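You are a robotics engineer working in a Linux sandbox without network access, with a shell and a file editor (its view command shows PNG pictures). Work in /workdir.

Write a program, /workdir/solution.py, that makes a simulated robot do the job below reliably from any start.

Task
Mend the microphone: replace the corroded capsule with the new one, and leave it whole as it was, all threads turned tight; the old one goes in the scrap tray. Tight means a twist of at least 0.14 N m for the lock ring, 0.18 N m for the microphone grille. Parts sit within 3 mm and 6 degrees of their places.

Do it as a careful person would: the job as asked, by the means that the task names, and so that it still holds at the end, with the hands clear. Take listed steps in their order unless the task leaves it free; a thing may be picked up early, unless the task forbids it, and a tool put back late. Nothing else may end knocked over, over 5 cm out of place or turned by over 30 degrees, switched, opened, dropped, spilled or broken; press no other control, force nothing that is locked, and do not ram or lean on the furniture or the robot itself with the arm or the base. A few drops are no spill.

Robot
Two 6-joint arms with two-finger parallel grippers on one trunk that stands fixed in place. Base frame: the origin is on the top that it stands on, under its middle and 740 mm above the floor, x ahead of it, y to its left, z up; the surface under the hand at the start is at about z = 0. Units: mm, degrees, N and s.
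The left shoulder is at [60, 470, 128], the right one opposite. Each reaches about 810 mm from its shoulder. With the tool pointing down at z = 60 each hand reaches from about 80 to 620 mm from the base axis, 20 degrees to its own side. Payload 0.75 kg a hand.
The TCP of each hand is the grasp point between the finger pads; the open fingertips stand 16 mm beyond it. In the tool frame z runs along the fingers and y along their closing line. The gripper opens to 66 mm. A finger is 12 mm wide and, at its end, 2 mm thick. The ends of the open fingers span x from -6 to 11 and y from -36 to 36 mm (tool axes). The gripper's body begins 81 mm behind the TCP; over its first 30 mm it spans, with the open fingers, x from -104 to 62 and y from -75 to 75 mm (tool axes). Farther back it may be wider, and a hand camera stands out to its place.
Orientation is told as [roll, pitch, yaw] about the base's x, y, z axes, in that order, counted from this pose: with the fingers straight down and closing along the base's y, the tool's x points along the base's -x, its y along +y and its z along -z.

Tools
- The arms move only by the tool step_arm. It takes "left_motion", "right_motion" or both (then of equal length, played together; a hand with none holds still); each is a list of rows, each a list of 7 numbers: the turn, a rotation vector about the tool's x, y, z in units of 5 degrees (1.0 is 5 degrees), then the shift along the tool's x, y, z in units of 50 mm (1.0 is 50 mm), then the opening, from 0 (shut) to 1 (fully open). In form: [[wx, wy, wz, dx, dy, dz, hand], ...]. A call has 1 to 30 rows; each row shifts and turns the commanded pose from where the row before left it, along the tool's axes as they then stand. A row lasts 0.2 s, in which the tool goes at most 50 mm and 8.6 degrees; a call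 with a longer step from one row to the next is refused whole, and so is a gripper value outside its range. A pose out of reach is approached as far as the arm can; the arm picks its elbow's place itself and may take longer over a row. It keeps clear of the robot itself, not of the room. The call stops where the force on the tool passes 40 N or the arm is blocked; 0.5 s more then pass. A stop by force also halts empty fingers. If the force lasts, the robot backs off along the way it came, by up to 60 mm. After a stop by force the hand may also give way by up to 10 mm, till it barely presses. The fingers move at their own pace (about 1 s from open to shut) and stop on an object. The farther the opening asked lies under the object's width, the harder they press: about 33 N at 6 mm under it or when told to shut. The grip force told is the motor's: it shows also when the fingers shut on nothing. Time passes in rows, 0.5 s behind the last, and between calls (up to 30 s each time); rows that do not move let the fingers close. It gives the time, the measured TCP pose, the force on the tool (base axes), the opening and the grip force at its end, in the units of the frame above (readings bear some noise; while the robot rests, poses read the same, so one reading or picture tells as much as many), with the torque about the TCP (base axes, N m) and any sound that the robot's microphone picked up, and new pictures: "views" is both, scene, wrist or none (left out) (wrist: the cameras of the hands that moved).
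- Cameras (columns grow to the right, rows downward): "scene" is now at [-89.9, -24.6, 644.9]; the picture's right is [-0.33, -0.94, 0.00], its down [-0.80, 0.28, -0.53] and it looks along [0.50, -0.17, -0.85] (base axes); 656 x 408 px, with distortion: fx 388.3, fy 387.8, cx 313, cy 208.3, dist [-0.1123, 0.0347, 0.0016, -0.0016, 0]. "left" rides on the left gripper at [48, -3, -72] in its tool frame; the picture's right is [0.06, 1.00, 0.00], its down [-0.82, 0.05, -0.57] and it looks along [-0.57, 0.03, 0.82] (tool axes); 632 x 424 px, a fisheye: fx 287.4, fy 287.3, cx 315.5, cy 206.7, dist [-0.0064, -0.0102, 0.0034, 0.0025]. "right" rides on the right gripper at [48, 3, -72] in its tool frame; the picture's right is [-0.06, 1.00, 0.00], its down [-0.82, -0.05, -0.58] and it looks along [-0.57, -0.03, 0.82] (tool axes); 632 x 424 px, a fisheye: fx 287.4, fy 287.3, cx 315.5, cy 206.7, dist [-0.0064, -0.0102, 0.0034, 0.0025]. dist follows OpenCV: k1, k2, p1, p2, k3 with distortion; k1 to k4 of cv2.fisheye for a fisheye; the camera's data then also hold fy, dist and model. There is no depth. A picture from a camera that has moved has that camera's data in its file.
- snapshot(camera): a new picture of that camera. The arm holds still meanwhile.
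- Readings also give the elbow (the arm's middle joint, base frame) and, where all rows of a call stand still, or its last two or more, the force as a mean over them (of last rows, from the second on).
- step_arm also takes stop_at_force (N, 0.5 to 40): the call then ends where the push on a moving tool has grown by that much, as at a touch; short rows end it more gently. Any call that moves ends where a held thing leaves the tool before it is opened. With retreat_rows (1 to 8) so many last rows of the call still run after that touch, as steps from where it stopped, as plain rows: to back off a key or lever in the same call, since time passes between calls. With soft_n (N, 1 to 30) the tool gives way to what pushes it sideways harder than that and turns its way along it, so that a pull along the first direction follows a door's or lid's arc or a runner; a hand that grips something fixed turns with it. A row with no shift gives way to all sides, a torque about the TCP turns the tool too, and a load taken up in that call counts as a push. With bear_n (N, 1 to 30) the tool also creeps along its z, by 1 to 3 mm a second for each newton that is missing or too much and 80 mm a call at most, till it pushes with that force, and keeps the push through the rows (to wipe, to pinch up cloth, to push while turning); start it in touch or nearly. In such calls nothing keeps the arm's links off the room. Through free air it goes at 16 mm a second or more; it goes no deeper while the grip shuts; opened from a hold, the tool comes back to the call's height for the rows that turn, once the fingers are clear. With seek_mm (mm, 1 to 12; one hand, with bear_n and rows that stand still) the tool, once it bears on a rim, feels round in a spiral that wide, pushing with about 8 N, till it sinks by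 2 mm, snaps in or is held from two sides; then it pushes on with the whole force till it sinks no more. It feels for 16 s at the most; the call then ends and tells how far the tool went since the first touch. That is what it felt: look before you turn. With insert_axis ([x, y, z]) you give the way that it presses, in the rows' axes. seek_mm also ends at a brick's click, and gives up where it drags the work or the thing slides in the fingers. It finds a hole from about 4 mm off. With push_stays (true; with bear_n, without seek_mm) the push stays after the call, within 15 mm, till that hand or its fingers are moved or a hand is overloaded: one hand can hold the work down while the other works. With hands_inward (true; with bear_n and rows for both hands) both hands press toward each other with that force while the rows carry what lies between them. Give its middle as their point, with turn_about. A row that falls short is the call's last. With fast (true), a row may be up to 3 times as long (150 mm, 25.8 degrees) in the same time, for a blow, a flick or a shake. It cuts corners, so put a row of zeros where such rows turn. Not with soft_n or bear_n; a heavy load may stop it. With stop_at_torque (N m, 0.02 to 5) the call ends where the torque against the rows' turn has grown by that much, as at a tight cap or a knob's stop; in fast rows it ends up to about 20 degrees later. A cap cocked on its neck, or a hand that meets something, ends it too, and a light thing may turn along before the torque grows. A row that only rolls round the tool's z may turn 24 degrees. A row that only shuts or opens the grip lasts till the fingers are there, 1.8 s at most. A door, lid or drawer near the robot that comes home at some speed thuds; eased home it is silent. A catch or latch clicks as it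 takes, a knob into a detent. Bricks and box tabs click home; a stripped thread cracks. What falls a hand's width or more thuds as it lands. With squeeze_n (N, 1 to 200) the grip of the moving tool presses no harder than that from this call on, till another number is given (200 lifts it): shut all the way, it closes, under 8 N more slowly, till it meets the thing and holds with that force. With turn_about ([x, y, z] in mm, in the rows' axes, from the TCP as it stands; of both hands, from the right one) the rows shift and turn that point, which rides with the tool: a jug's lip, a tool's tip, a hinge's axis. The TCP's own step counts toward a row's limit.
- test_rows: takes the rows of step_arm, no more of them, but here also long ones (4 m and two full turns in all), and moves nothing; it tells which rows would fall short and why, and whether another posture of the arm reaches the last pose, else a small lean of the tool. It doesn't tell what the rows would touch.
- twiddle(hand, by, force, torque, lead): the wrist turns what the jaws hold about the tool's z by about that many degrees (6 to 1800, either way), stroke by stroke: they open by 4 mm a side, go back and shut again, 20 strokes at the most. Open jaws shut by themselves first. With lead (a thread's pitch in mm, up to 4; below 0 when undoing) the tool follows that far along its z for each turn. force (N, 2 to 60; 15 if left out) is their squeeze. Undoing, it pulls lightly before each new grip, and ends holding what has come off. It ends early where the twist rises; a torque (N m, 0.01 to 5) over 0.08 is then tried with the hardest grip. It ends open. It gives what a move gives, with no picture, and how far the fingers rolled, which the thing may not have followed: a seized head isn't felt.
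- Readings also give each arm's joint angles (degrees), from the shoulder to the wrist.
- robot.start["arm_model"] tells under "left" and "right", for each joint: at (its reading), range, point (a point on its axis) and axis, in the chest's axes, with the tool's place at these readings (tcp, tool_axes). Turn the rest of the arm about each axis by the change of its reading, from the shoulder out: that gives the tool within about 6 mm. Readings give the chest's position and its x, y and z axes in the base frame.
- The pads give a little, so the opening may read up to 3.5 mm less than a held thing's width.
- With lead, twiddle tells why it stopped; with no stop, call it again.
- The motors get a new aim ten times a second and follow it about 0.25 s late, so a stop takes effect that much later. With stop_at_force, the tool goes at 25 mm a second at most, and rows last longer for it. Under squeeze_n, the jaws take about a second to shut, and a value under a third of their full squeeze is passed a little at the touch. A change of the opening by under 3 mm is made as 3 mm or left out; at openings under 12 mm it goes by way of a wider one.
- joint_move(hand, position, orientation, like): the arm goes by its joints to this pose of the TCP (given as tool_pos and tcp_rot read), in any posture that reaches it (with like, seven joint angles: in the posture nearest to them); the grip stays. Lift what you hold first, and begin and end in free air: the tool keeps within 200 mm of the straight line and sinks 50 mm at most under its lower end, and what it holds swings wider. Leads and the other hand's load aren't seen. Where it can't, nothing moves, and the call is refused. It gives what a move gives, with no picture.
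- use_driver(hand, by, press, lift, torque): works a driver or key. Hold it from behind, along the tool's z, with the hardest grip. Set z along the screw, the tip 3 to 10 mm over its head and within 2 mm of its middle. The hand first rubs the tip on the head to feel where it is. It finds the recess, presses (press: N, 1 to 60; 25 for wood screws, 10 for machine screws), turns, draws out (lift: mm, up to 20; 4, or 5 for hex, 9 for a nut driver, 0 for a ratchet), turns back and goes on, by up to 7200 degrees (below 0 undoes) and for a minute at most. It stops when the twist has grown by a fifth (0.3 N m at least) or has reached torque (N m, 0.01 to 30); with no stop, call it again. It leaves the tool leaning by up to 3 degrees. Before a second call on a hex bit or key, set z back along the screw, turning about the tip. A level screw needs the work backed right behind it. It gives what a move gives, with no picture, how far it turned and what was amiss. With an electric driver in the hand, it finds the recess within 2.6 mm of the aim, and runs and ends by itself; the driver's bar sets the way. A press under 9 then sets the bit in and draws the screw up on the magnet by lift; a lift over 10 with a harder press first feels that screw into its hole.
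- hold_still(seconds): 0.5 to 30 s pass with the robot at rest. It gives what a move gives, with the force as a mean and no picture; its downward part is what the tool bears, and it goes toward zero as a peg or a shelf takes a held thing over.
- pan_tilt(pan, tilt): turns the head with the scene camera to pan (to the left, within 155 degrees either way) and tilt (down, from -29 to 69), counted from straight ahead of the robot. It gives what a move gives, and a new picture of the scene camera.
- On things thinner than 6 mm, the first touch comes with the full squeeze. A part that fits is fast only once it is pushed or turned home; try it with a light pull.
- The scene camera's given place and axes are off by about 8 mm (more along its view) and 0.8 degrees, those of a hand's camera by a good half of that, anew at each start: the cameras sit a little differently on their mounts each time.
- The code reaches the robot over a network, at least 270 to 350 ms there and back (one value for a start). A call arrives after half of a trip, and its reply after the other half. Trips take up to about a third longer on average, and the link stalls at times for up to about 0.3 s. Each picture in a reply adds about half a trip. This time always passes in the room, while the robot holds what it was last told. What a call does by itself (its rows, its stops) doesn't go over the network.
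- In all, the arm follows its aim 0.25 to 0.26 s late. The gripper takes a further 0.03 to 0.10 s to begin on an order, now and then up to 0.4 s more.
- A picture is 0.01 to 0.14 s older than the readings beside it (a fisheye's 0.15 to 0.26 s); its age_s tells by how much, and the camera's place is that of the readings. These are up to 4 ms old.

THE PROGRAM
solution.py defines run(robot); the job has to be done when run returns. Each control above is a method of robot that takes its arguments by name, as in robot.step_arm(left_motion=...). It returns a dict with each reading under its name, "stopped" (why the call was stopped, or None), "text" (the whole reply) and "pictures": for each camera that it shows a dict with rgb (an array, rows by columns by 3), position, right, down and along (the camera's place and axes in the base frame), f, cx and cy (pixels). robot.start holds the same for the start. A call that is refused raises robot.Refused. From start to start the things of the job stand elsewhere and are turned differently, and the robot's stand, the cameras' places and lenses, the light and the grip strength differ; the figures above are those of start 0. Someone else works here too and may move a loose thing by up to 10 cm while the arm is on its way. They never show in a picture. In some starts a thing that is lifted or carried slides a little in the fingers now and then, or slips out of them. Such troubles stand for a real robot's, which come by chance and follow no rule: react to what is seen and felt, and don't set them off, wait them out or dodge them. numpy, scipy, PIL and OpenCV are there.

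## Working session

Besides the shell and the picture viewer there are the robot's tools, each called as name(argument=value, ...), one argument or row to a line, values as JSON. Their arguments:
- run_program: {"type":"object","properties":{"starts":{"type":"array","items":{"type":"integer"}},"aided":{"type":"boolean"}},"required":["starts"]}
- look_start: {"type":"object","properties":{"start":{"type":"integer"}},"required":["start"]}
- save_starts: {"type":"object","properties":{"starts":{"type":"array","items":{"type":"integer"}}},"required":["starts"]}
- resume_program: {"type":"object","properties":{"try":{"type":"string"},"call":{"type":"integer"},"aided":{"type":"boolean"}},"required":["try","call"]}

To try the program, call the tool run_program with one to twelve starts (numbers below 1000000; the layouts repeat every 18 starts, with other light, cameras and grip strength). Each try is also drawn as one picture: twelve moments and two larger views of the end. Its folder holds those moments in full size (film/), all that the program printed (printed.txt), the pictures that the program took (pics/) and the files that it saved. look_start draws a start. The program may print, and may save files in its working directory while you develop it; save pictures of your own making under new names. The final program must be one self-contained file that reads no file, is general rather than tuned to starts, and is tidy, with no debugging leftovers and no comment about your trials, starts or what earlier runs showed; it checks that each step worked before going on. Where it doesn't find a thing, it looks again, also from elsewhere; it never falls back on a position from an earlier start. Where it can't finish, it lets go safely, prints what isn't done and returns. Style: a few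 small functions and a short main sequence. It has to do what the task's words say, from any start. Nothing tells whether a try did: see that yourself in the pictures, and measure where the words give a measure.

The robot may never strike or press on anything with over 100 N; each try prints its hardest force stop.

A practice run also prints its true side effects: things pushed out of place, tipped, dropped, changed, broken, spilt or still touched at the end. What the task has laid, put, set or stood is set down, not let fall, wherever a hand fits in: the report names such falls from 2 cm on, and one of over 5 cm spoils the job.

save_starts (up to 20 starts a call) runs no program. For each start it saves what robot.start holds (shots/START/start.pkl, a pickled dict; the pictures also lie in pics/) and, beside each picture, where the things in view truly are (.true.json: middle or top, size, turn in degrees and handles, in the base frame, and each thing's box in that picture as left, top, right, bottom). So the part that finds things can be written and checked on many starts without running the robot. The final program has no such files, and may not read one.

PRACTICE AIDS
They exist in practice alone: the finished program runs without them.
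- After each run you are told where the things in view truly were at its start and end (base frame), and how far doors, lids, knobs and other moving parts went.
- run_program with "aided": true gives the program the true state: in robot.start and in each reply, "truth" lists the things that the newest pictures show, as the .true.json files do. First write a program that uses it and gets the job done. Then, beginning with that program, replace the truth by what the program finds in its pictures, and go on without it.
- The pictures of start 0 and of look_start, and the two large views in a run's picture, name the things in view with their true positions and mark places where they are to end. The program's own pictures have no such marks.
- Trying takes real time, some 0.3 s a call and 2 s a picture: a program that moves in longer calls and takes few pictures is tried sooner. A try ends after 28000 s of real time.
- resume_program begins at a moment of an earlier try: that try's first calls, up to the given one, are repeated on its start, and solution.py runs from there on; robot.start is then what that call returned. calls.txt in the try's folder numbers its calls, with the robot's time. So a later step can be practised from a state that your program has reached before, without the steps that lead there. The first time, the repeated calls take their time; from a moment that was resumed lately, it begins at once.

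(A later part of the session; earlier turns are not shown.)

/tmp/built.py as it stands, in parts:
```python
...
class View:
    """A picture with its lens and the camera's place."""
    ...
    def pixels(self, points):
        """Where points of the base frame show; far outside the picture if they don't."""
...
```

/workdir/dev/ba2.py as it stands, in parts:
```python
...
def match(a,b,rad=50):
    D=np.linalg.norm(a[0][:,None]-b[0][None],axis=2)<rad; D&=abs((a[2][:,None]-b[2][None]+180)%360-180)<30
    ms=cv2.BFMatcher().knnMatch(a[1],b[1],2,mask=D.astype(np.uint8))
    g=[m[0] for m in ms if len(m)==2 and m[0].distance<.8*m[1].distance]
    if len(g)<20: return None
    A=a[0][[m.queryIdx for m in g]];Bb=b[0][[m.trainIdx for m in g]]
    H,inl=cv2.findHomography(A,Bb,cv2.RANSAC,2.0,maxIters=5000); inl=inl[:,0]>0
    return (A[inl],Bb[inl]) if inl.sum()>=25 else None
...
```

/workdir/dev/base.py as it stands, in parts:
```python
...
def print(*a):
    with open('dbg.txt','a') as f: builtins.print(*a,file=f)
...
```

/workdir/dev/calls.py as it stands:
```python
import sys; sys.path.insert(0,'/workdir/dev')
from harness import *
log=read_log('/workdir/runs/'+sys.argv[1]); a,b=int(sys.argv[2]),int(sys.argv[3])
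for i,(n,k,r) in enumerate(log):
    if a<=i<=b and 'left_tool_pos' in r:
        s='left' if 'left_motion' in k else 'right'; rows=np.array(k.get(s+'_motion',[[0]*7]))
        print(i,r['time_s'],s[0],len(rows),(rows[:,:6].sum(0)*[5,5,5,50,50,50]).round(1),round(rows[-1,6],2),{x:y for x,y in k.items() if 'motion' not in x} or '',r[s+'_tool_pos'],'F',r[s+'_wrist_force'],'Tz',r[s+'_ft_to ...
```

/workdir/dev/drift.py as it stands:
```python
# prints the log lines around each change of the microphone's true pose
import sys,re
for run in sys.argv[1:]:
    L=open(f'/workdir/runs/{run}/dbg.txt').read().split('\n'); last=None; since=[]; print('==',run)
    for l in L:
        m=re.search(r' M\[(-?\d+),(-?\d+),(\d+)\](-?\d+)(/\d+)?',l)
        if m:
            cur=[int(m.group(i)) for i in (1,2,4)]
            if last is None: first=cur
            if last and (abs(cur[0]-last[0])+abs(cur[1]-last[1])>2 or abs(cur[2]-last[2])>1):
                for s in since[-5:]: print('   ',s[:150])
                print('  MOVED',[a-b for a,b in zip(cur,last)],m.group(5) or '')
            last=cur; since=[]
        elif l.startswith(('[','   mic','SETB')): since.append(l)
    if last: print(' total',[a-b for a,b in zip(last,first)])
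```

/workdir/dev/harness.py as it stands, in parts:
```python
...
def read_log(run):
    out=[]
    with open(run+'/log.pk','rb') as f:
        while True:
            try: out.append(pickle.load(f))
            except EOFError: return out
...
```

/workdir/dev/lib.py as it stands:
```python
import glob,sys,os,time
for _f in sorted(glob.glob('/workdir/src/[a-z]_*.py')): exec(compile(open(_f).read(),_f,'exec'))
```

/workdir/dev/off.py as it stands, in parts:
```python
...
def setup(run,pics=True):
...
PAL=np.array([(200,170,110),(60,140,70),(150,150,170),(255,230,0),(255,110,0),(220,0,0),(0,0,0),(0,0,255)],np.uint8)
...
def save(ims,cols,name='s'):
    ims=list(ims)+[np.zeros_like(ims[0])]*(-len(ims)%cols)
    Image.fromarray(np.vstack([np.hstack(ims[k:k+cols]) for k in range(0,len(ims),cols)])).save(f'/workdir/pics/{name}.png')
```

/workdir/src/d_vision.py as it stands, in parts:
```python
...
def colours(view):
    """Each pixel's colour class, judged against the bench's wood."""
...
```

```bash
cd /workdir; for r in runs/034_*; do echo "== $r"; grep -E '^(DROP|REST|FAILED|SETBACK|CARRY)' $r/dbg.txt | grep -v injected | sed -E 's/  +/ /g; s/\[ /[/g; s/([0-9])\.[0-9]+/\1/g; s/\. / /g; s/\.\]/]/g' | cut -c1-125 | grep -v '^CARRY' | uniq -c -w 28 | head -32; done
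```

```text
== runs/034_start1
      1 DROP grille [95 138 206]
      1 REST grille 78 3 near [95 138] est -0 [86 155 34 ] [0 0 1] true ([142, -74, 34], 180)
      1 REST grille 98 3 near [132 -52] est 0 [140 -70 34] [0 0 -1] true ([142, -74, 34], 180)
      1 DROP grille [115 -109 206]
      1 REST grille 192 3 near [115 -109] est 0 [97 -91 25 ] [-0 0 0 ] true ([97, -75, 26], 90)
      1 DROP foam sock [124 118 208]
      1 REST foam sock 263 3 near [124 118] est -0 [142 100 17 ] [-0 0 0 ] true ([215, 49, 141], 0)
      1 REST foam sock 283 3 near [232 320] est -0 [214 302 25] [0 0 0 ] true ([215, 49, 141], 0)
      1 REST foam sock 296 3 near [116 284] est -0 [98 266 17] [-0 0 0 ] true ([215, 49, 141], 0)
      1 REST foam sock 309 3 near [240 -64] est -0 [254 -79 17] [0 0 0 ] true ([215, 49, 141], 0)
      1 REST foam sock 322 3 near [196 260] est -0 [209 242 25] [-0 0 0 ] true ([215, 49, 141], 0)
      1 DROP foam sock [93 132 117]
      1 REST foam sock 368 3 near [93 132] est 0 [93 132 14] [0 0 1] true ([215, 49, 141], 0)
      1 DROP lock ring [283 209 204]
      1 REST lock ring 426 3 near [283 209] est 1 [276 191 18 ] [0 0 1] true ([215, 49, 119], 0)
      1 REST new capsule 654 3 near [140 212] est 0 [136 216 18] [0 0 1] true ([139, 216, 18], 0)
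      1 DROP new capsule [299 304 203]
      1 REST new capsule 683 3 near [299 304 ] est -0 [287 292 26] [0 0 1] true ([139, 216, 18], 0)
      1 REST new capsule 703 3 near [212 272] est 0 [217 273 23] [-0 -0 0 ] true ([139, 216, 18], 0)
      1 DROP new capsule [300 305 203]
      1 REST new capsule 746 3 near [300 305] est 0 [318 287 23 ] [0 -0 0 ] true ([139, 216, 18], 0)
== runs/034_start12
      1 DROP grille [159 -44 204]
      1 REST grille 81 3 near [159 -44] est -0 [173 -26 34 ] [0 0 1] true ([109, -86, 34], 180)
      1 REST grille 94 3 near [112 -84] est 0 [110 -84 34] [0 0 1] true ([109, -86, 34], 180)
      1 SETBACK the grille isn't where it was
      1 REST grille 132 3 near [121 -128] est 0 [118 -135 34 ] [0 0 -1] true ([120, -138, 34], 180)
      1 DROP grille [78 -162 207]
      1 REST grille 178 3 near [78 -162] est -0 [60 -180 34 ] [0 0 1] true ([225, -439, 26], 90)
      1 FAILED grille the grille can't be found
      1 DROP foam sock [263 128 202]
      1 REST foam sock 240 3 near [263 128] est -0 [251 116 25 ] [-0 0 0 ] true ([196, 77, 15], 180)
      1 REST foam sock 260 3 near [196 76] est 0 [196 78 14] [0 0 -1] true ([196, 77, 15], 180)
      1 DROP foam sock [285 161 205]
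      1 REST foam sock 348 3 near [285 161] est 0 [286 161 23] [0 0 1] true ([288, 160, 24], 0)
      1 DROP lock ring [149 -39 202]
      1 REST lock ring 413 3 near [149 -39] est 0 [143 -22 7 ] [0 0 1] true None
      1 REST lock ring 432 3 near [244 -400] est 0 [226 -417 18] [-0 -0 0 ] true ([-46, -227, 18], 90)
      1 SETBACK the hand met something on its way to the lock ring
      1 REST lock ring 455 3 near [239 -397] est 0 [224 -415 7 ] [0 0 1] true ([-46, -227, 18], 90)
      1 SETBACK the lock ring isn't where it was
      1 REST lock ring 471 3 near [224 -415] est 0 [227 -422 7 ] [0 0 1] true ([-46, -227, 18], 90)
      1 SETBACK the lock ring isn't where it was
      1 REST lock ring 487 3 near [227 -422] est 1 [221 -419 7 ] [0 0 1] true ([-46, -227, 18], 90)
      1 SETBACK the lock ring isn't where it was
      1 REST lock ring 503 3 near [221 -419] est 0 [227 -435 7 ] [0 0 1] true ([-46, -227, 18], 90)
      1 SETBACK the hand met something on its way to the lock ring
      1 REST lock ring 526 3 near [237 -429] est 1 [222 -415 7 ] [0 0 1] true ([-46, -227, 18], 90)
      1 SETBACK the lock ring isn't where it was
      1 REST lock ring 542 3 near [222 -415] est 0 [218 -421 7 ] [0 0 1] true ([-46, -227, 18], 90)
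      1 SETBACK the lock ring isn't where it was
      1 REST lock ring 558 3 near [218 -421] est 0 [224 -424 7 ] [0 0 1] true ([-46, -227, 18], 90)
      1 SETBACK the lock ring isn't where it was
      1 REST lock ring 574 3 near [224 -424] est 1 [230 -439 7 ] [0 0 1] true ([-46, -227, 18], 90)
== runs/034_start14
      1 DROP grille [180 -0 198]
      1 REST grille 89 3 near [176 120] est -0 [162 135 34] [0 0 1] true ([188, -26, 137], 0)
      1 REST grille 102 3 near [168 -240] est -0 [150 -258 34] [0 0 1] true ([188, -26, 137], 0)
      1 REST grille 115 3 near [216 172] est -0 [211 173 42] [0 0 1] true ([188, -26, 137], 0)
      1 REST grille 127 3 near [196 352] est -0 [178 370 45] [0 0 1] true ([188, -26, 137], 0)
      1 SETBACK the microphone isn't where it was
      1 DROP grille [129 107 204]
      1 REST grille 255 3 near [129 107] est 0 [129 89 25 ] [0 -0 0 ] true ([122, 53, 26], 90)
      1 REST grille 275 3 near [128 48] est 0 [128 52 25] [0 1 0] true ([122, 53, 26], 90)
      1 DROP foam sock [157 126 206]
      1 REST foam sock 322 3 near [157 126] est -0 [139 110 17 ] [-1 0 0] true None
      1 REST foam sock 342 3 near [264 88] est 0 [263 92 14] [0 0 1] true ([256, 93, 18], 90)
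      1 SETBACK the foam sock isn't where it was
      1 REST foam sock 358 3 near [263 92] est 0 [263 92 14] [0 0 1] true ([256, 93, 18], 90)
      1 SETBACK the foam sock isn't where it was
      1 REST foam sock 374 3 near [263 92] est 0 [263 92 14] [0 0 1] true ([256, 93, 18], 90)
      1 SETBACK the foam sock isn't where it was
      1 REST foam sock 390 3 near [263 92] est 0 [263 92 14] [0 0 1] true ([256, 93, 18], 90)
      1 SETBACK the foam sock isn't where it was
      1 REST foam sock 406 3 near [263 92] est 0 [263 92 17] [0 0 0 ] true ([256, 93, 18], 90)
      1 SETBACK the foam sock isn't where it was
      1 REST foam sock 447 3 near [300 220] est 0 [303 222 25] [-0 -1 0] true ([295, 222, 27], 86)
      1 SETBACK no hand pose suits the foam sock
      1 REST foam sock 464 3 near [299 242] est 0 [302 224 25 ] [-0 -1 0] true ([295, 222, 27], 86)
      1 DROP foam sock [97 -122 200]
      1 REST foam sock 529 3 near [98 -121] est -0 [110 -109 17 ] [0 0 0 ] true ([84, 0, 15], 0)
== runs/034_start17
      1 DROP grille [175 -35 198]
      1 REST grille 84 3 near [175 -35 ] est 0 [157 -53 25 ] [-0 -0 0 ] true ([135, -76, 26], 90)
      1 SETBACK no hand pose suits the grille
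      1 REST grille 107 3 near [136 -80] est 0 [136 -78 25] [0 0 0 ] true ([135, -76, 26], 90)
      1 SETBACK no hand pose suits the grille
      1 REST grille 124 3 near [124 -89] est 0 [142 -72 25 ] [-0 -0 0 ] true ([135, -76, 26], 90)
      1 DROP grille [106 -119 206]
      1 REST grille 172 3 near [106 -119] est 0 [108 -123 34 ] [0 0 1] true ([105, -122, 34], 0)
      1 DROP foam sock [93 -220 205]
      1 REST foam sock 201 3 near [93 -220] est -0 [75 -238 17 ] [-0 0 0 ] true ([183, -346, 18], 90)
      1 REST foam sock 221 3 near [188 -348] est 0 [188 -348 17] [0 0 0 ] true ([183, -346, 18], 90)
      1 SETBACK no hand pose suits the foam sock
      1 REST foam sock 238 3 near [176 -357] est 0 [186 -347 17 ] [-0 0 0 ] true ([183, -346, 18], 90)
      1 SETBACK the hand met something on its way to the foam sock
      1 REST foam sock 258 3 near [198 -358] est 0 [186 -347 17 ] [-0 0 0 ] true ([183, -346, 18], 90)
      1 SETBACK the hand met something on its way to the foam sock
      1 REST foam sock 279 3 near [198 -358] est 0 [186 -347 17 ] [-0 0 0 ] true ([183, -346, 18], 90)
      1 SETBACK the hand met something on its way to the foam sock
      1 REST foam sock 302 3 near [200 -360] est 0 [186 -346 17 ] [-0 0 0 ] true ([183, -346, 18], 90)
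      1 SETBACK the hand met something on its way to the foam sock
      1 REST foam sock 325 3 near [198 -358] est 0 [187 -347 17 ] [-0 0 0 ] true ([183, -346, 18], 90)
      1 SETBACK the hand met something on its way to the foam sock
      1 REST foam sock 348 3 near [197 -359] est 0 [187 -347 17 ] [-0 0 0 ] true ([183, -346, 18], 90)
      1 SETBACK the hand met something on its way to the foam sock
      1 REST foam sock 371 3 near [200 -362] est 0 [186 -347 17 ] [-0 0 0 ] true ([183, -346, 18], 90)
      1 SETBACK the hand met something on its way to the foam sock
      1 REST foam sock 394 3 near [198 -357] est 0 [187 -347 17] [-0 0 0 ] true ([183, -346, 18], 90)
      1 SETBACK the hand met something on its way to the foam sock
      1 REST foam sock 417 3 near [197 -359] est 0 [186 -347 17 ] [0 0 0 ] true ([183, -346, 18], 90)
      1 SETBACK the hand met something on its way to the foam sock
      1 REST foam sock 441 3 near [179 -354] est 0 [186 -346 17 ] [-0 0 0 ] true ([183, -346, 18], 90)
      1 SETBACK the hand met something on its way to the foam sock
== runs/034_start3
      1 DROP grille [234 -15 199]
      1 REST grille 84 3 near [234 -15 ] est -0 [216 2 34 ] [0 0 1] true ([380, -191, 26], 90)
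      1 REST grille 105 3 near [372 -188] est 0 [385 -191 25] [-0 0 0 ] true ([380, -191, 26], 90)
      1 DROP grille [273 -45 202]
      1 REST grille 175 3 near [273 -45] est -0 [255 -63 34 ] [0 0 1] true ([292, 68, 26], 90)
      1 REST grille 196 3 near [292 68] est 0 [294 66 25] [-0 0 0 ] true ([292, 68, 26], 90)
      1 DROP foam sock [285 94 210]
      1 REST foam sock 275 3 near [285 94] est 0 [267 105 14] [0 0 -1] true ([253, 106, 18], 86)
      1 SETBACK the fingers missed the foam sock
      1 REST foam sock 297 3 near [256 100] est 0 [253 105 17 ] [-0 -0 0 ] true ([252, 107, 18], 86)
      1 DROP foam sock [298 -206 209]
      1 REST foam sock 385 3 near [298 -206] est -0 [280 -224 17 ] [0 -0 0 ] true ([322, -268, 18], 90)
      1 REST foam sock 405 3 near [324 -268] est 0 [325 -268 17] [-0 0 0 ] true ([322, -268, 18], 90)
      1 DROP lock ring [167 -31 197]
      1 REST lock ring 510 3 near [167 -31] est -0 [149 -13 18 ] [0 0 0 ] true ([160, -152, 11], 180)
      1 REST lock ring 530 3 near [160 -152] est 0 [161 -152 11] [0 0 1] true ([160, -152, 11], 180)
      1 DROP lock ring [235 -258 204]
      1 REST lock ring 574 3 near [235 -258] est 0 [230 -261 7 ] [0 0 1] true ([227, -261, 7], 180)
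      1 REST new capsule 587 3 near [96 264] est 0 [90 268 12] [0 -0 0 ] true ([90, 269, 13], 96)
      1 DROP new capsule [117 258 206]
      1 REST new capsule 613 3 near [117 258] est -0 [122 276 26] [0 0 1] true ([-57, 263, 13], 96)
      1 REST new capsule 633 3 near [132 148] est -0 [120 136 18] [0 0 1] true ([-57, 263, 13], 96)
      1 REST new capsule 645 3 near [120 116] est -0 [137 98 18] [0 0 1] true ([-57, 263, 13], 96)
      1 REST new capsule 650 2 near [124 -12] est 0 [112 4 18] [0 0 1] true ([-57, 263, 13], 96)
== runs/034_start5
      1 DROP grille [116 -119 204]
      1 REST grille 79 3 near [116 -119] est 0 [119 -101 34 ] [0 0 1] true ([127, -98, 34], 0)
      1 DROP grille [145 -152 204]
      1 REST grille 138 3 near [145 -152] est 0 [128 -146 25 ] [-0 0 0 ] true ([112, -142, 34], 0)
      1 SETBACK the fingers missed the grille
      1 REST grille 160 3 near [165 -141] est -0 [147 -150 25 ] [-0 -0 0 ] true ([113, -151, 34], 0)
      1 REST grille 180 3 near [108 -152] est 0 [106 -152 34] [0 0 1] true ([113, -151, 34], 0)
      1 DROP foam sock [266 34 200]
      1 REST foam sock 239 3 near [266 34] est -0 [278 46 17 ] [-0 0 0 ] true ([176, -4, 153], 21)
      1 REST foam sock 259 3 near [148 -156] est -0 [145 -145 14] [0 0 -1] true None
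      1 REST foam sock 272 3 near [132 180] est -0 [133 168 17] [-0 0 0 ] true None
      1 REST foam sock 286 3 near [112 -196] est -0 [130 -178 17] [-0 0 0 ] true None
      1 REST foam sock 299 3 near [152 -232] est -0 [134 -250 17] [-0 0 0 ] true None
      1 DROP foam sock [302 49 208]
      1 REST foam sock 353 3 near [302 50] est -0 [285 32 17 ] [0 0 0 ] true ([288, 0, 15], 180)
      1 REST foam sock 373 3 near [280 0] est 0 [281 -1 14] [0 0 -1] true ([288, 0, 15], 180)
      1 DROP lock ring [258 119 203]
      1 REST lock ring 500 3 near [258 120] est 0 [240 102 16 ] [0 0 1] true ([246, 103, 16], 0)
      1 DROP lock ring [279 148 204]
      1 REST lock ring 540 3 near [279 148] est 1 [277 148 16 ] [0 0 1] true ([283, 150, 16], 0)
      1 REST new capsule 553 3 near [132 176] est 0 [130 171 18] [0 0 1] true ([135, 172, 18], 0)
      1 DROP new capsule [231 29 209]
      1 REST new capsule 580 3 near [231 29] est -0 [213 11 18] [0 0 1] true ([178, 116, 27], 0)
      1 REST new capsule 601 3 near [172 116] est 0 [173 115 26] [0 0 1] true ([178, 116, 27], 0)
      1 DROP new capsule [228 185 205]
      1 REST new capsule 644 3 near [228 185] est -0 [219 170 26] [0 0 1] true ([325, 70, 12], 96)
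      1 REST new capsule 664 3 near [324 72] est 0 [321 68 12] [0 0 0 ] true ([325, 70, 12], 96)
== runs/034_start7
      1 DROP grille [113 151 209]
      1 REST grille 77 3 near [113 151] est 0 [122 169 25 ] [-0 0 0 ] true ([118, 188, 26], 90)
      1 SETBACK the grille isn't where it was
      1 REST grille 108 3 near [92 184] est 0 [110 167 25] [0 -0 0 ] true ([142, 167, 25], 90)
      1 DROP grille [259 -8 206 ]
      1 REST grille 180 3 near [259 -8] est -0 [241 9 34 ] [0 0 1] true ([253, 126, 34], 180)
      1 REST grille 201 3 near [256 124] est 0 [255 130 34] [0 0 -1] true ([253, 126, 34], 180)
      1 SETBACK the fingers missed the grille
      1 REST grille 226 3 near [241 118] est 0 [259 104 25] [0 -0 0 ] true ([263, 103, 34], 180)
      1 REST grille 247 3 near [264 104] est 0 [264 106 34] [0 0 -1] true ([263, 103, 34], 180)
      1 SETBACK the fingers missed the grille
      1 REST grille 270 3 near [250 110] est 0 [262 92 25] [0 -0 0 ] true ([266, 82, 34], 180)
      1 REST grille 290 3 near [268 84] est 0 [268 84 34] [0 0 -1] true ([266, 82, 34], 180)
      1 SETBACK the fingers missed the grille
      1 REST grille 312 3 near [254 96] est 0 [271 79 25] [-0 -0 0 ] true ([264, 68, 34], 180)
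      1 REST grille 332 3 near [264 68] est 0 [266 70 34] [0 0 -1] true ([264, 68, 34], 180)
      1 SETBACK the fingers missed the grille
      1 REST grille 356 3 near [252 84] est 0 [240 66 25] [0 -0 0 ] true ([259, 48, 36], 170)
      1 REST grille 377 3 near [260 56] est 0 [262 48 34] [0 0 -1] true ([259, 48, 36], 170)
      1 SETBACK the fingers missed the grille
      1 REST grille 400 3 near [248 62] est 0 [230 44 25] [0 -0 0 ] true ([247, 16, 36], 156)
      1 REST grille 422 3 near [252 24] est 0 [253 12 34] [0 0 -1] true ([247, 16, 36], 156)
      1 SETBACK the fingers missed the grille
      1 REST grille 444 3 near [239 21] est 0 [229 3 25] [0 -0 0 ] true ([235, -8, 34], 180)
      1 REST grille 465 3 near [240 -12] est 0 [239 -10 34] [0 0 1] true ([235, -8, 34], 180)
      1 REST grille 478 3 near [268 -400] est -0 [250 -418 34] [0 0 1] true ([235, -8, 34], 180)
      1 REST grille 491 3 near [264 392] est -0 [246 374 34] [0 0 1] true ([235, -8, 34], 180)
== runs/034_start9
      1 DROP grille [176 -42 212]
      1 REST grille 74 3 near [176 -42 ] est -0 [161 -60 25 ] [1 0 0] true ([304, 154, 35], 90)
      1 REST grille 93 3 near [308 156] est 0 [307 152 33] [0 0 0 ] true ([304, 154, 35], 90)
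      1 DROP grille [233 108 205]
      1 REST grille 164 3 near [233 107 ] est 0 [234 107 42 ] [0 0 1] true ([231, 112, 43], 0)
      1 DROP foam sock [112 62 202]
      1 REST foam sock 183 2 near [112 62] est -0 [104 47 28 ] [0 0 0 ] true ([59, -35, 18], 87)
```

```bash
cd /workdir; exec 2>&1; cat > dev/dataset.py <<'E'
# collects inspect views with truth from drop runs into one pickle
from off import *
import re,ast
out=[]
for run in sys.argv[2:]:
    L=[l for l in open(f'/workdir/runs/{run}/dbg.txt') if l.startswith('REST')]
    ev=[]
    for l in L:
        m=re.match(r'REST (.*?) (\d+) (\d) near \[(.*?)\] est (\S+) .* true (.*)',l); ev.append((m[1],int(m[2]),int(m[3]),np.array(m[4].split(),float),ast.literal_eval(m[6])))
    log=read_log('/workdir/runs/'+run); picn=[i for i,e in enumerate(log) if e[2].get('pictures')]
    need={e[1]:[i for i in picn if i<=e[1]][-e[2]:] for e in ev}
    log,arms,views=setup(run,{i for v in need.values() for i in v}); byn={v.n:v for v in views[18:]}; last=None
    for name,n,k,near,t in ev:
        vs=[byn[i] for i in need[n]]; key={'grille':'grille','foam sock':'foam','lock ring':'ring','old capsule':'corroded','new capsule':'new caps'}[name]
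        tr=[[x for x in (v.truth or []) if 'centre' in x] for v in vs]
        me=[x for T in tr for x in T if key in x['name']]; t=(me[-1]['centre'],me[-1]['tilt']) if me else None
        sig=(name,str(t),tuple((near/25).round()))
        if sig==last: continue
        last=sig; mic=[x['centre'] for T in tr for x in T if 'desk' in x['name']]
        out.append(dict(run=run,n=n,name=name,near=near,true=t,mic=mic[-1] if mic else None,others={x['name']:x for T in tr for x in T},
            views=[dict(lens={**v.lens,'rgb':None},file=v.file,place=v.place,axes=v.axes,tool=v.tool,wood=v.arm.wood) for v in vs]))
pickle.dump(out,open(f'/workdir/dev/{sys.argv[1]}.pk','wb')); print(len(out))
E
cat > dev/ds.py <<'E'
from off import *
import lib,types
lib.dbg=lambda *a:None
def load(*names):
    D=[d for n in names for d in pickle.load(open(f'/workdir/dev/{n}.pk','rb'))]
    for d in D:
        d['hit']=d['true'] is not None and np.hypot(*(np.array(d['true'][0][:2])-d['near']))<28 and d['true'][0][2]<60
        d['kind']=int(round(d['true'][1]/90)) if d['hit'] else None
    return D
def views_of(d):
    out=[]
    for x in d['views']:
        v=View({**x['lens'],'rgb':np.array(Image.open(x['file']).convert('RGB'))}); v.place,v.axes,v.tool=x['place'],x['axes'],x['tool']; v.arm=types.SimpleNamespace(wood=x['wood']); out.append(v)
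    return out
def crop(v,im,p,r=60,size=192):
    u=v.pixels(np.array([p],float))[0].astype(int); k=im.shape[0]//v.rgb.shape[0]
    return cv2.resize(np.pad(im,((r*k,r*k),(r*k,r*k),(0,0)))[max(u[1],0)*k:(max(u[1],0)+2*r)*k,max(u[0],0)*k:(max(u[0],0)+2*r)*k],(size,size),interpolation=cv2.INTER_CUBIC if k==1 else cv2.INTER_AREA)
E
cd dev; python dataset.py d34 034_start{1,3,5,7,9,12,14,17}; python - <<'E'
from ds import *
import collections
D=load('d34'); print(collections.Counter((d['name'],d['kind']) for d in D))
ims=[]
for name,kind,cnt in (('grille',2,2),('grille',1,2),('grille',0,1),('lock ring',2,2),('lock ring',0,1),('foam sock',2,1),('foam sock',1,3)):
    for d in [d for d in D if d['name']==name and d['kind']==kind][::2 if name=='grille' else 1][:cnt]:
        for v in views_of(d)[:2]:
            r=85 if name=='grille' else 50
            ims+=[crop(v,v.rgb,d['true'][0],r),crop(v,PAL[colours(v)],d['true'][0],r)]
save(ims,8)
E
```

```text
Traceback (most recent call last):
  File "/workdir/dev/dataset.py", line 12, in <module>
    log,arms,views=setup(run,{i for v in need.values() for i in v}); byn={v.n:v for v in views[18:]}; last=None
                   ~~~~~^^^^^^^^^^^^^^^^^^^^^^^^^^^^^^^^^^^^^^^^^^^
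  File "/workdir/dev/off.py", line 14, in setup
    calibrate(arms,views[:18]); pickle.dump([(a.offsets,a.mount) for a in arms],open(key,'wb'))
    ~~~~~~~~~^^^^^^^^^^^^^^^^^
  File "/workdir/src/c_calibration.py", line 109, in calibrate
    dbg('calibration', np.median(abs(misses(x)[:-len(x)])), len(pairs))  # dbg
    ^^^
NameError: name 'dbg' is not defined
Traceback (most recent call last):
  File "<stdin>", line 3, in <module>
  File "/workdir/dev/ds.py", line 5, in load
    D=[d for n in names for d in pickle.load(open(f'/workdir/dev/{n}.pk','rb'))]
                                             ~~~~^^^^^^^^^^^^^^^^^^^^^^^^^^^^^
FileNotFoundError: [Errno 2] No such file or directory: '/workdir/dev/d34.pk'
```

View /workdir/pics/s.png

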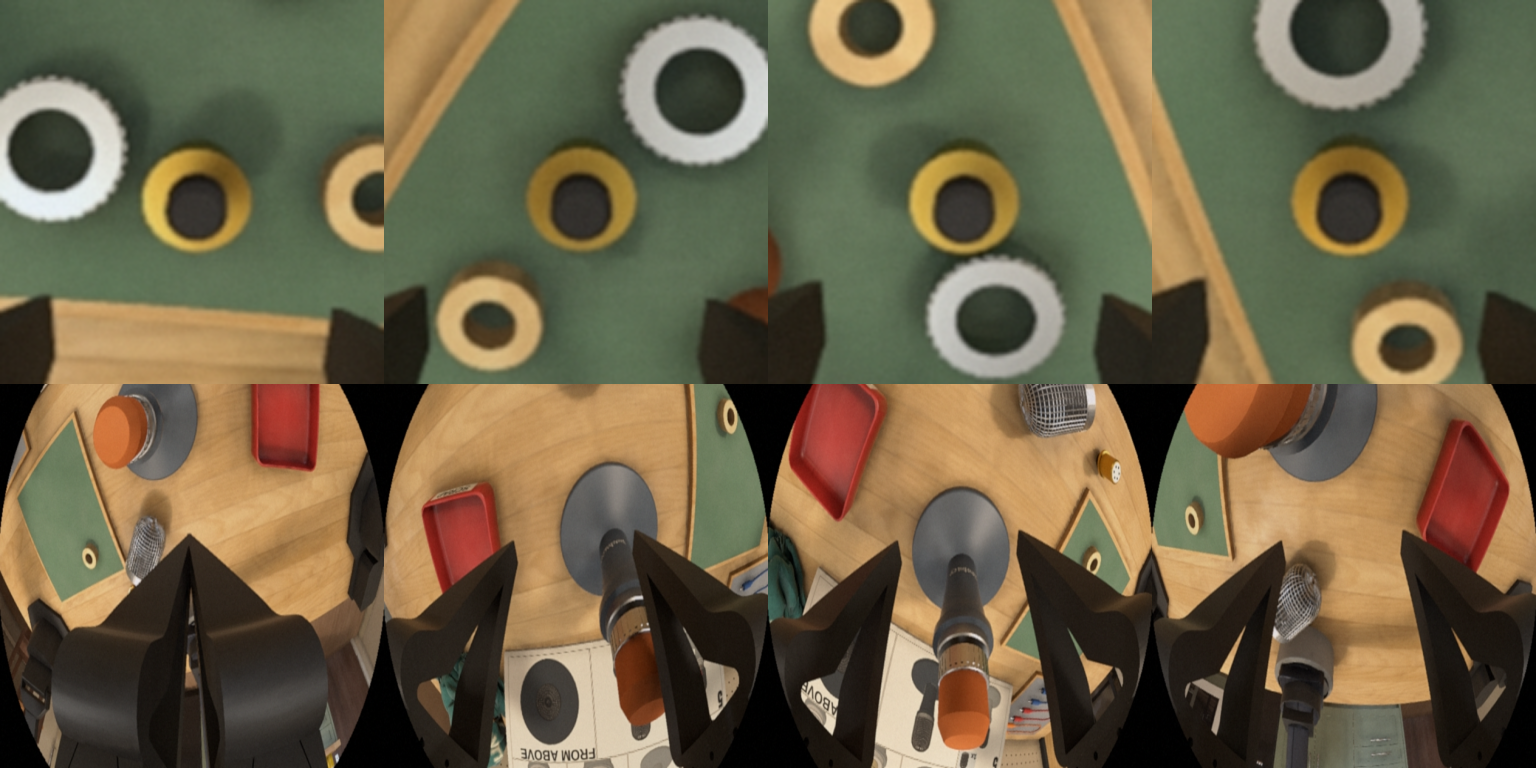

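```bash
cd /workdir/dev; exec 2>&1; sed -i '1a dbg=lambda *a:None' lib.py; cat > sheet2.py <<'E'
from ds import *
import collections
D=load('d34'); print(collections.Counter((d['name'],d['kind']) for d in D))
ims=[]
for name,kind,cnt in (('grille',2,2),('grille',1,2),('grille',0,1),('lock ring',2,2),('lock ring',0,1),('foam sock',2,1),('foam sock',1,3)):
    for d in [d for d in D if d['name']==name and d['kind']==kind][::2 if name=='grille' else 1][:cnt]:
        for v in views_of(d)[:2]:
            r=85 if name=='grille' else 50
            ims+=[crop(v,v.rgb,d['true'][0],r),crop(v,PAL[colours(v)],d['true'][0],r)]
save(ims,8)
E
python dataset.py d34 034_start{1,3,5,7,9,12,14,17} && python sheet2.py
```

```text
111
Counter({('grille', None): 25, ('foam sock', None): 19, ('new capsule', None): 12, ('grille', 2): 11, ('foam sock', 1): 11, ('lock ring', None): 8, ('grille', 1): 6, ('new capsule', 1): 5, ('grille', 0): 4, ('new capsule', 0): 3, ('lock ring', 2): 2, ('foam sock', 2): 2, ('lock ring', 0): 2, ('foam sock', 0): 1})
```

View /workdir/pics/s.png

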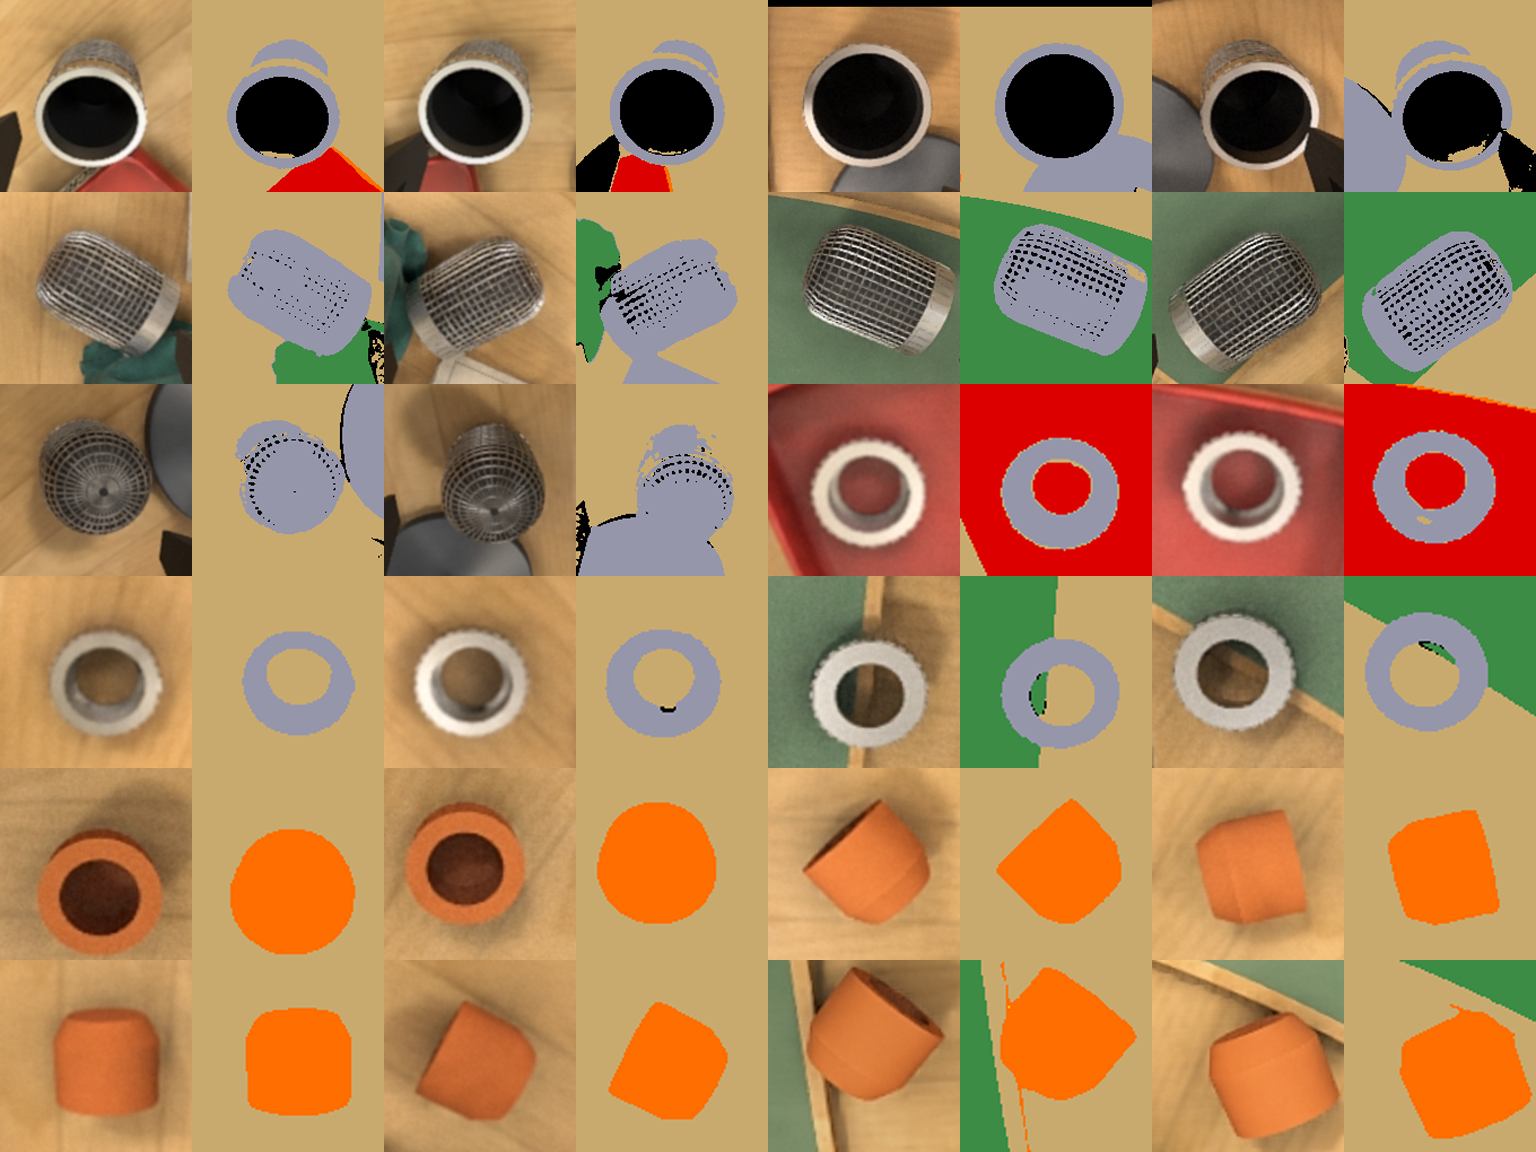

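```bash
cd /workdir; exec 2>&1; grep -n 'CARRY foam' runs/034_start17/dbg.txt | sed -n 3,4p | cut -c1-170; grep -A2 -m1 'hand met' runs/034_start17/dbg.txt | cut -c1-260; python dev/calls.py 034_start17 243 246 | cut -c1-420; python dev/drift.py 034_start14 | cut -c1-170 | head -30; grep -n -A12 -m1 'mounted grille.*' <(sed -n '/^DROP/,$p' runs/034_start14/dbg.txt) | cut -c1-150
```

```text
126:CARRY foam sock right 45 [ 196.99 -357.33   17.1 ] [-0.72  0.69  0.  ] -> [ 268. -328.    0.] [0. 0. 1.]
138:CARRY foam sock right 45 [ 196.63 -358.34   17.1 ] [-0.69  0.72  0.  ] -> [ 268. -328.    0.] [0. 0. 1.]
SETBACK the hand met something on its way to the foam sock
[246] setback t=502 l p=[229.6 332.4 258.5] tw=-33 F=[-0.3  0.6  0.2] Tz=0.02 w=65.9 g=0.1  ['right hand out of reach, approached as far as the arm can: row 1 (row ']
[246] setback t=502 r p=[ 180.6 -344.8   45.9] tw=-162 F=[-0.3  0.8  2.9] Tz=-0.07 w=52.7 g=0.0  ['right hand out of reach, approached as far as the arm can: row 1 (row ']
243 498.7 r 2 [-0.3 -0.1 -0.  19.6 -4.  24.6] 0.8  [182.7, -345.6, 58.5] F [-0.2, 1.2, 3.3] Tz -0.08 w 52.7 0.0  
244 499.8 r 1 [-0.5  0.3  0.6 -1.9 -1.2 -2.9] 0.8  [181.3, -347.7, 58.5] F [1.1, 4.4, -2.8] Tz 0.02 w 52.7 0.0  
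245 501.0 r 2 [ 0.4 -0.6 -0.8 10.  -1.9  9.8] 0.8  [180.4, -347.9, 48.7] F [-1.0, 1.0, 2.8] Tz -0.14 w 52.7 0.1  
246 502.1 r 2 [ 0.2  0.1 -0.1  8.3 -1.   8.5] 0.8  [180.2, -347.8, 47.5] F [-0.3, 0.8, 2.9] Tz -0.07 w 52.7 0.0 ["right hand out of reach, approached as far as the arm can: row 1 (row 1: the arm would meet the robot's body; short by 5.0 mm and 0.0 degrees)"] 
== 034_start14
       mic [194.96 -26.87] moved [-0.92 -0.17] 0.64
    [150] closed on grille t=308 l p=[196.  -27.1 133.6] tw=-149 F=[  3.2 -13.1   1.9] Tz=-0.04 w=49.8 g=18.8  
    [152] unscrewed t=315 l p=[203.  -27.  141.2] tw=165 F=[ 4.4 -5.8 -1.9] Tz=-0.11 w=45.0 g=4.3  
  MOVED [21, 6, 19] 
 total [21, 6, 19]
37:   mounted grille 0 likeness 0.48 edges 0.52 [-0.93  0.27  3.71]
38-CARRY grille left 0 [194.7  -26.87 100.  ] [0. 0. 1.] -> [128. 104.   0.] [0. 0. 1.]
39-      [135] 166_left M[188,-26,60]-63 N[225,170,29]-90 G[188,-26,137]147
40-   mic [195.87 -26.7 ] moved [1.17 0.17] 0.64
41-   mounted grille 0 likeness 0.61 edges 0.38 [-0.31 -0.08  2.76]
42-      [145] 177_left M[188,-26,60]-63 N[225,170,29]-90 G[188,-26,137]147
43-   mic [194.96 -26.87] moved [-0.92 -0.17] 0.64
44-[150] closed on grille t=308 l p=[196.  -27.1 133.6] tw=-149 F=[  3.2 -13.1   1.9] Tz=-0.04 w=49.8 g=18.8  
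45-[152] unscrewed t=315 l p=[203.  -27.  141.2] tw=165 F=[ 4.4 -5.8 -1.9] Tz=-0.11 w=45.0 g=4.3  
46-      [155] 188_left M[209,-20,60]-44 N[225,170,29]-90 G[209,-20,137]-168
47-   mic [193.69 -25.2 ] moved [-1.26  1.67] 0.06
48-SETBACK the microphone isn't where it was
49-[155] setback t=321 l p=[207.4 -21.5 139.9] tw=-163 F=[ 4.8 -3.9  2.3] Tz=0.09 w=66.0 g=0.0  
```

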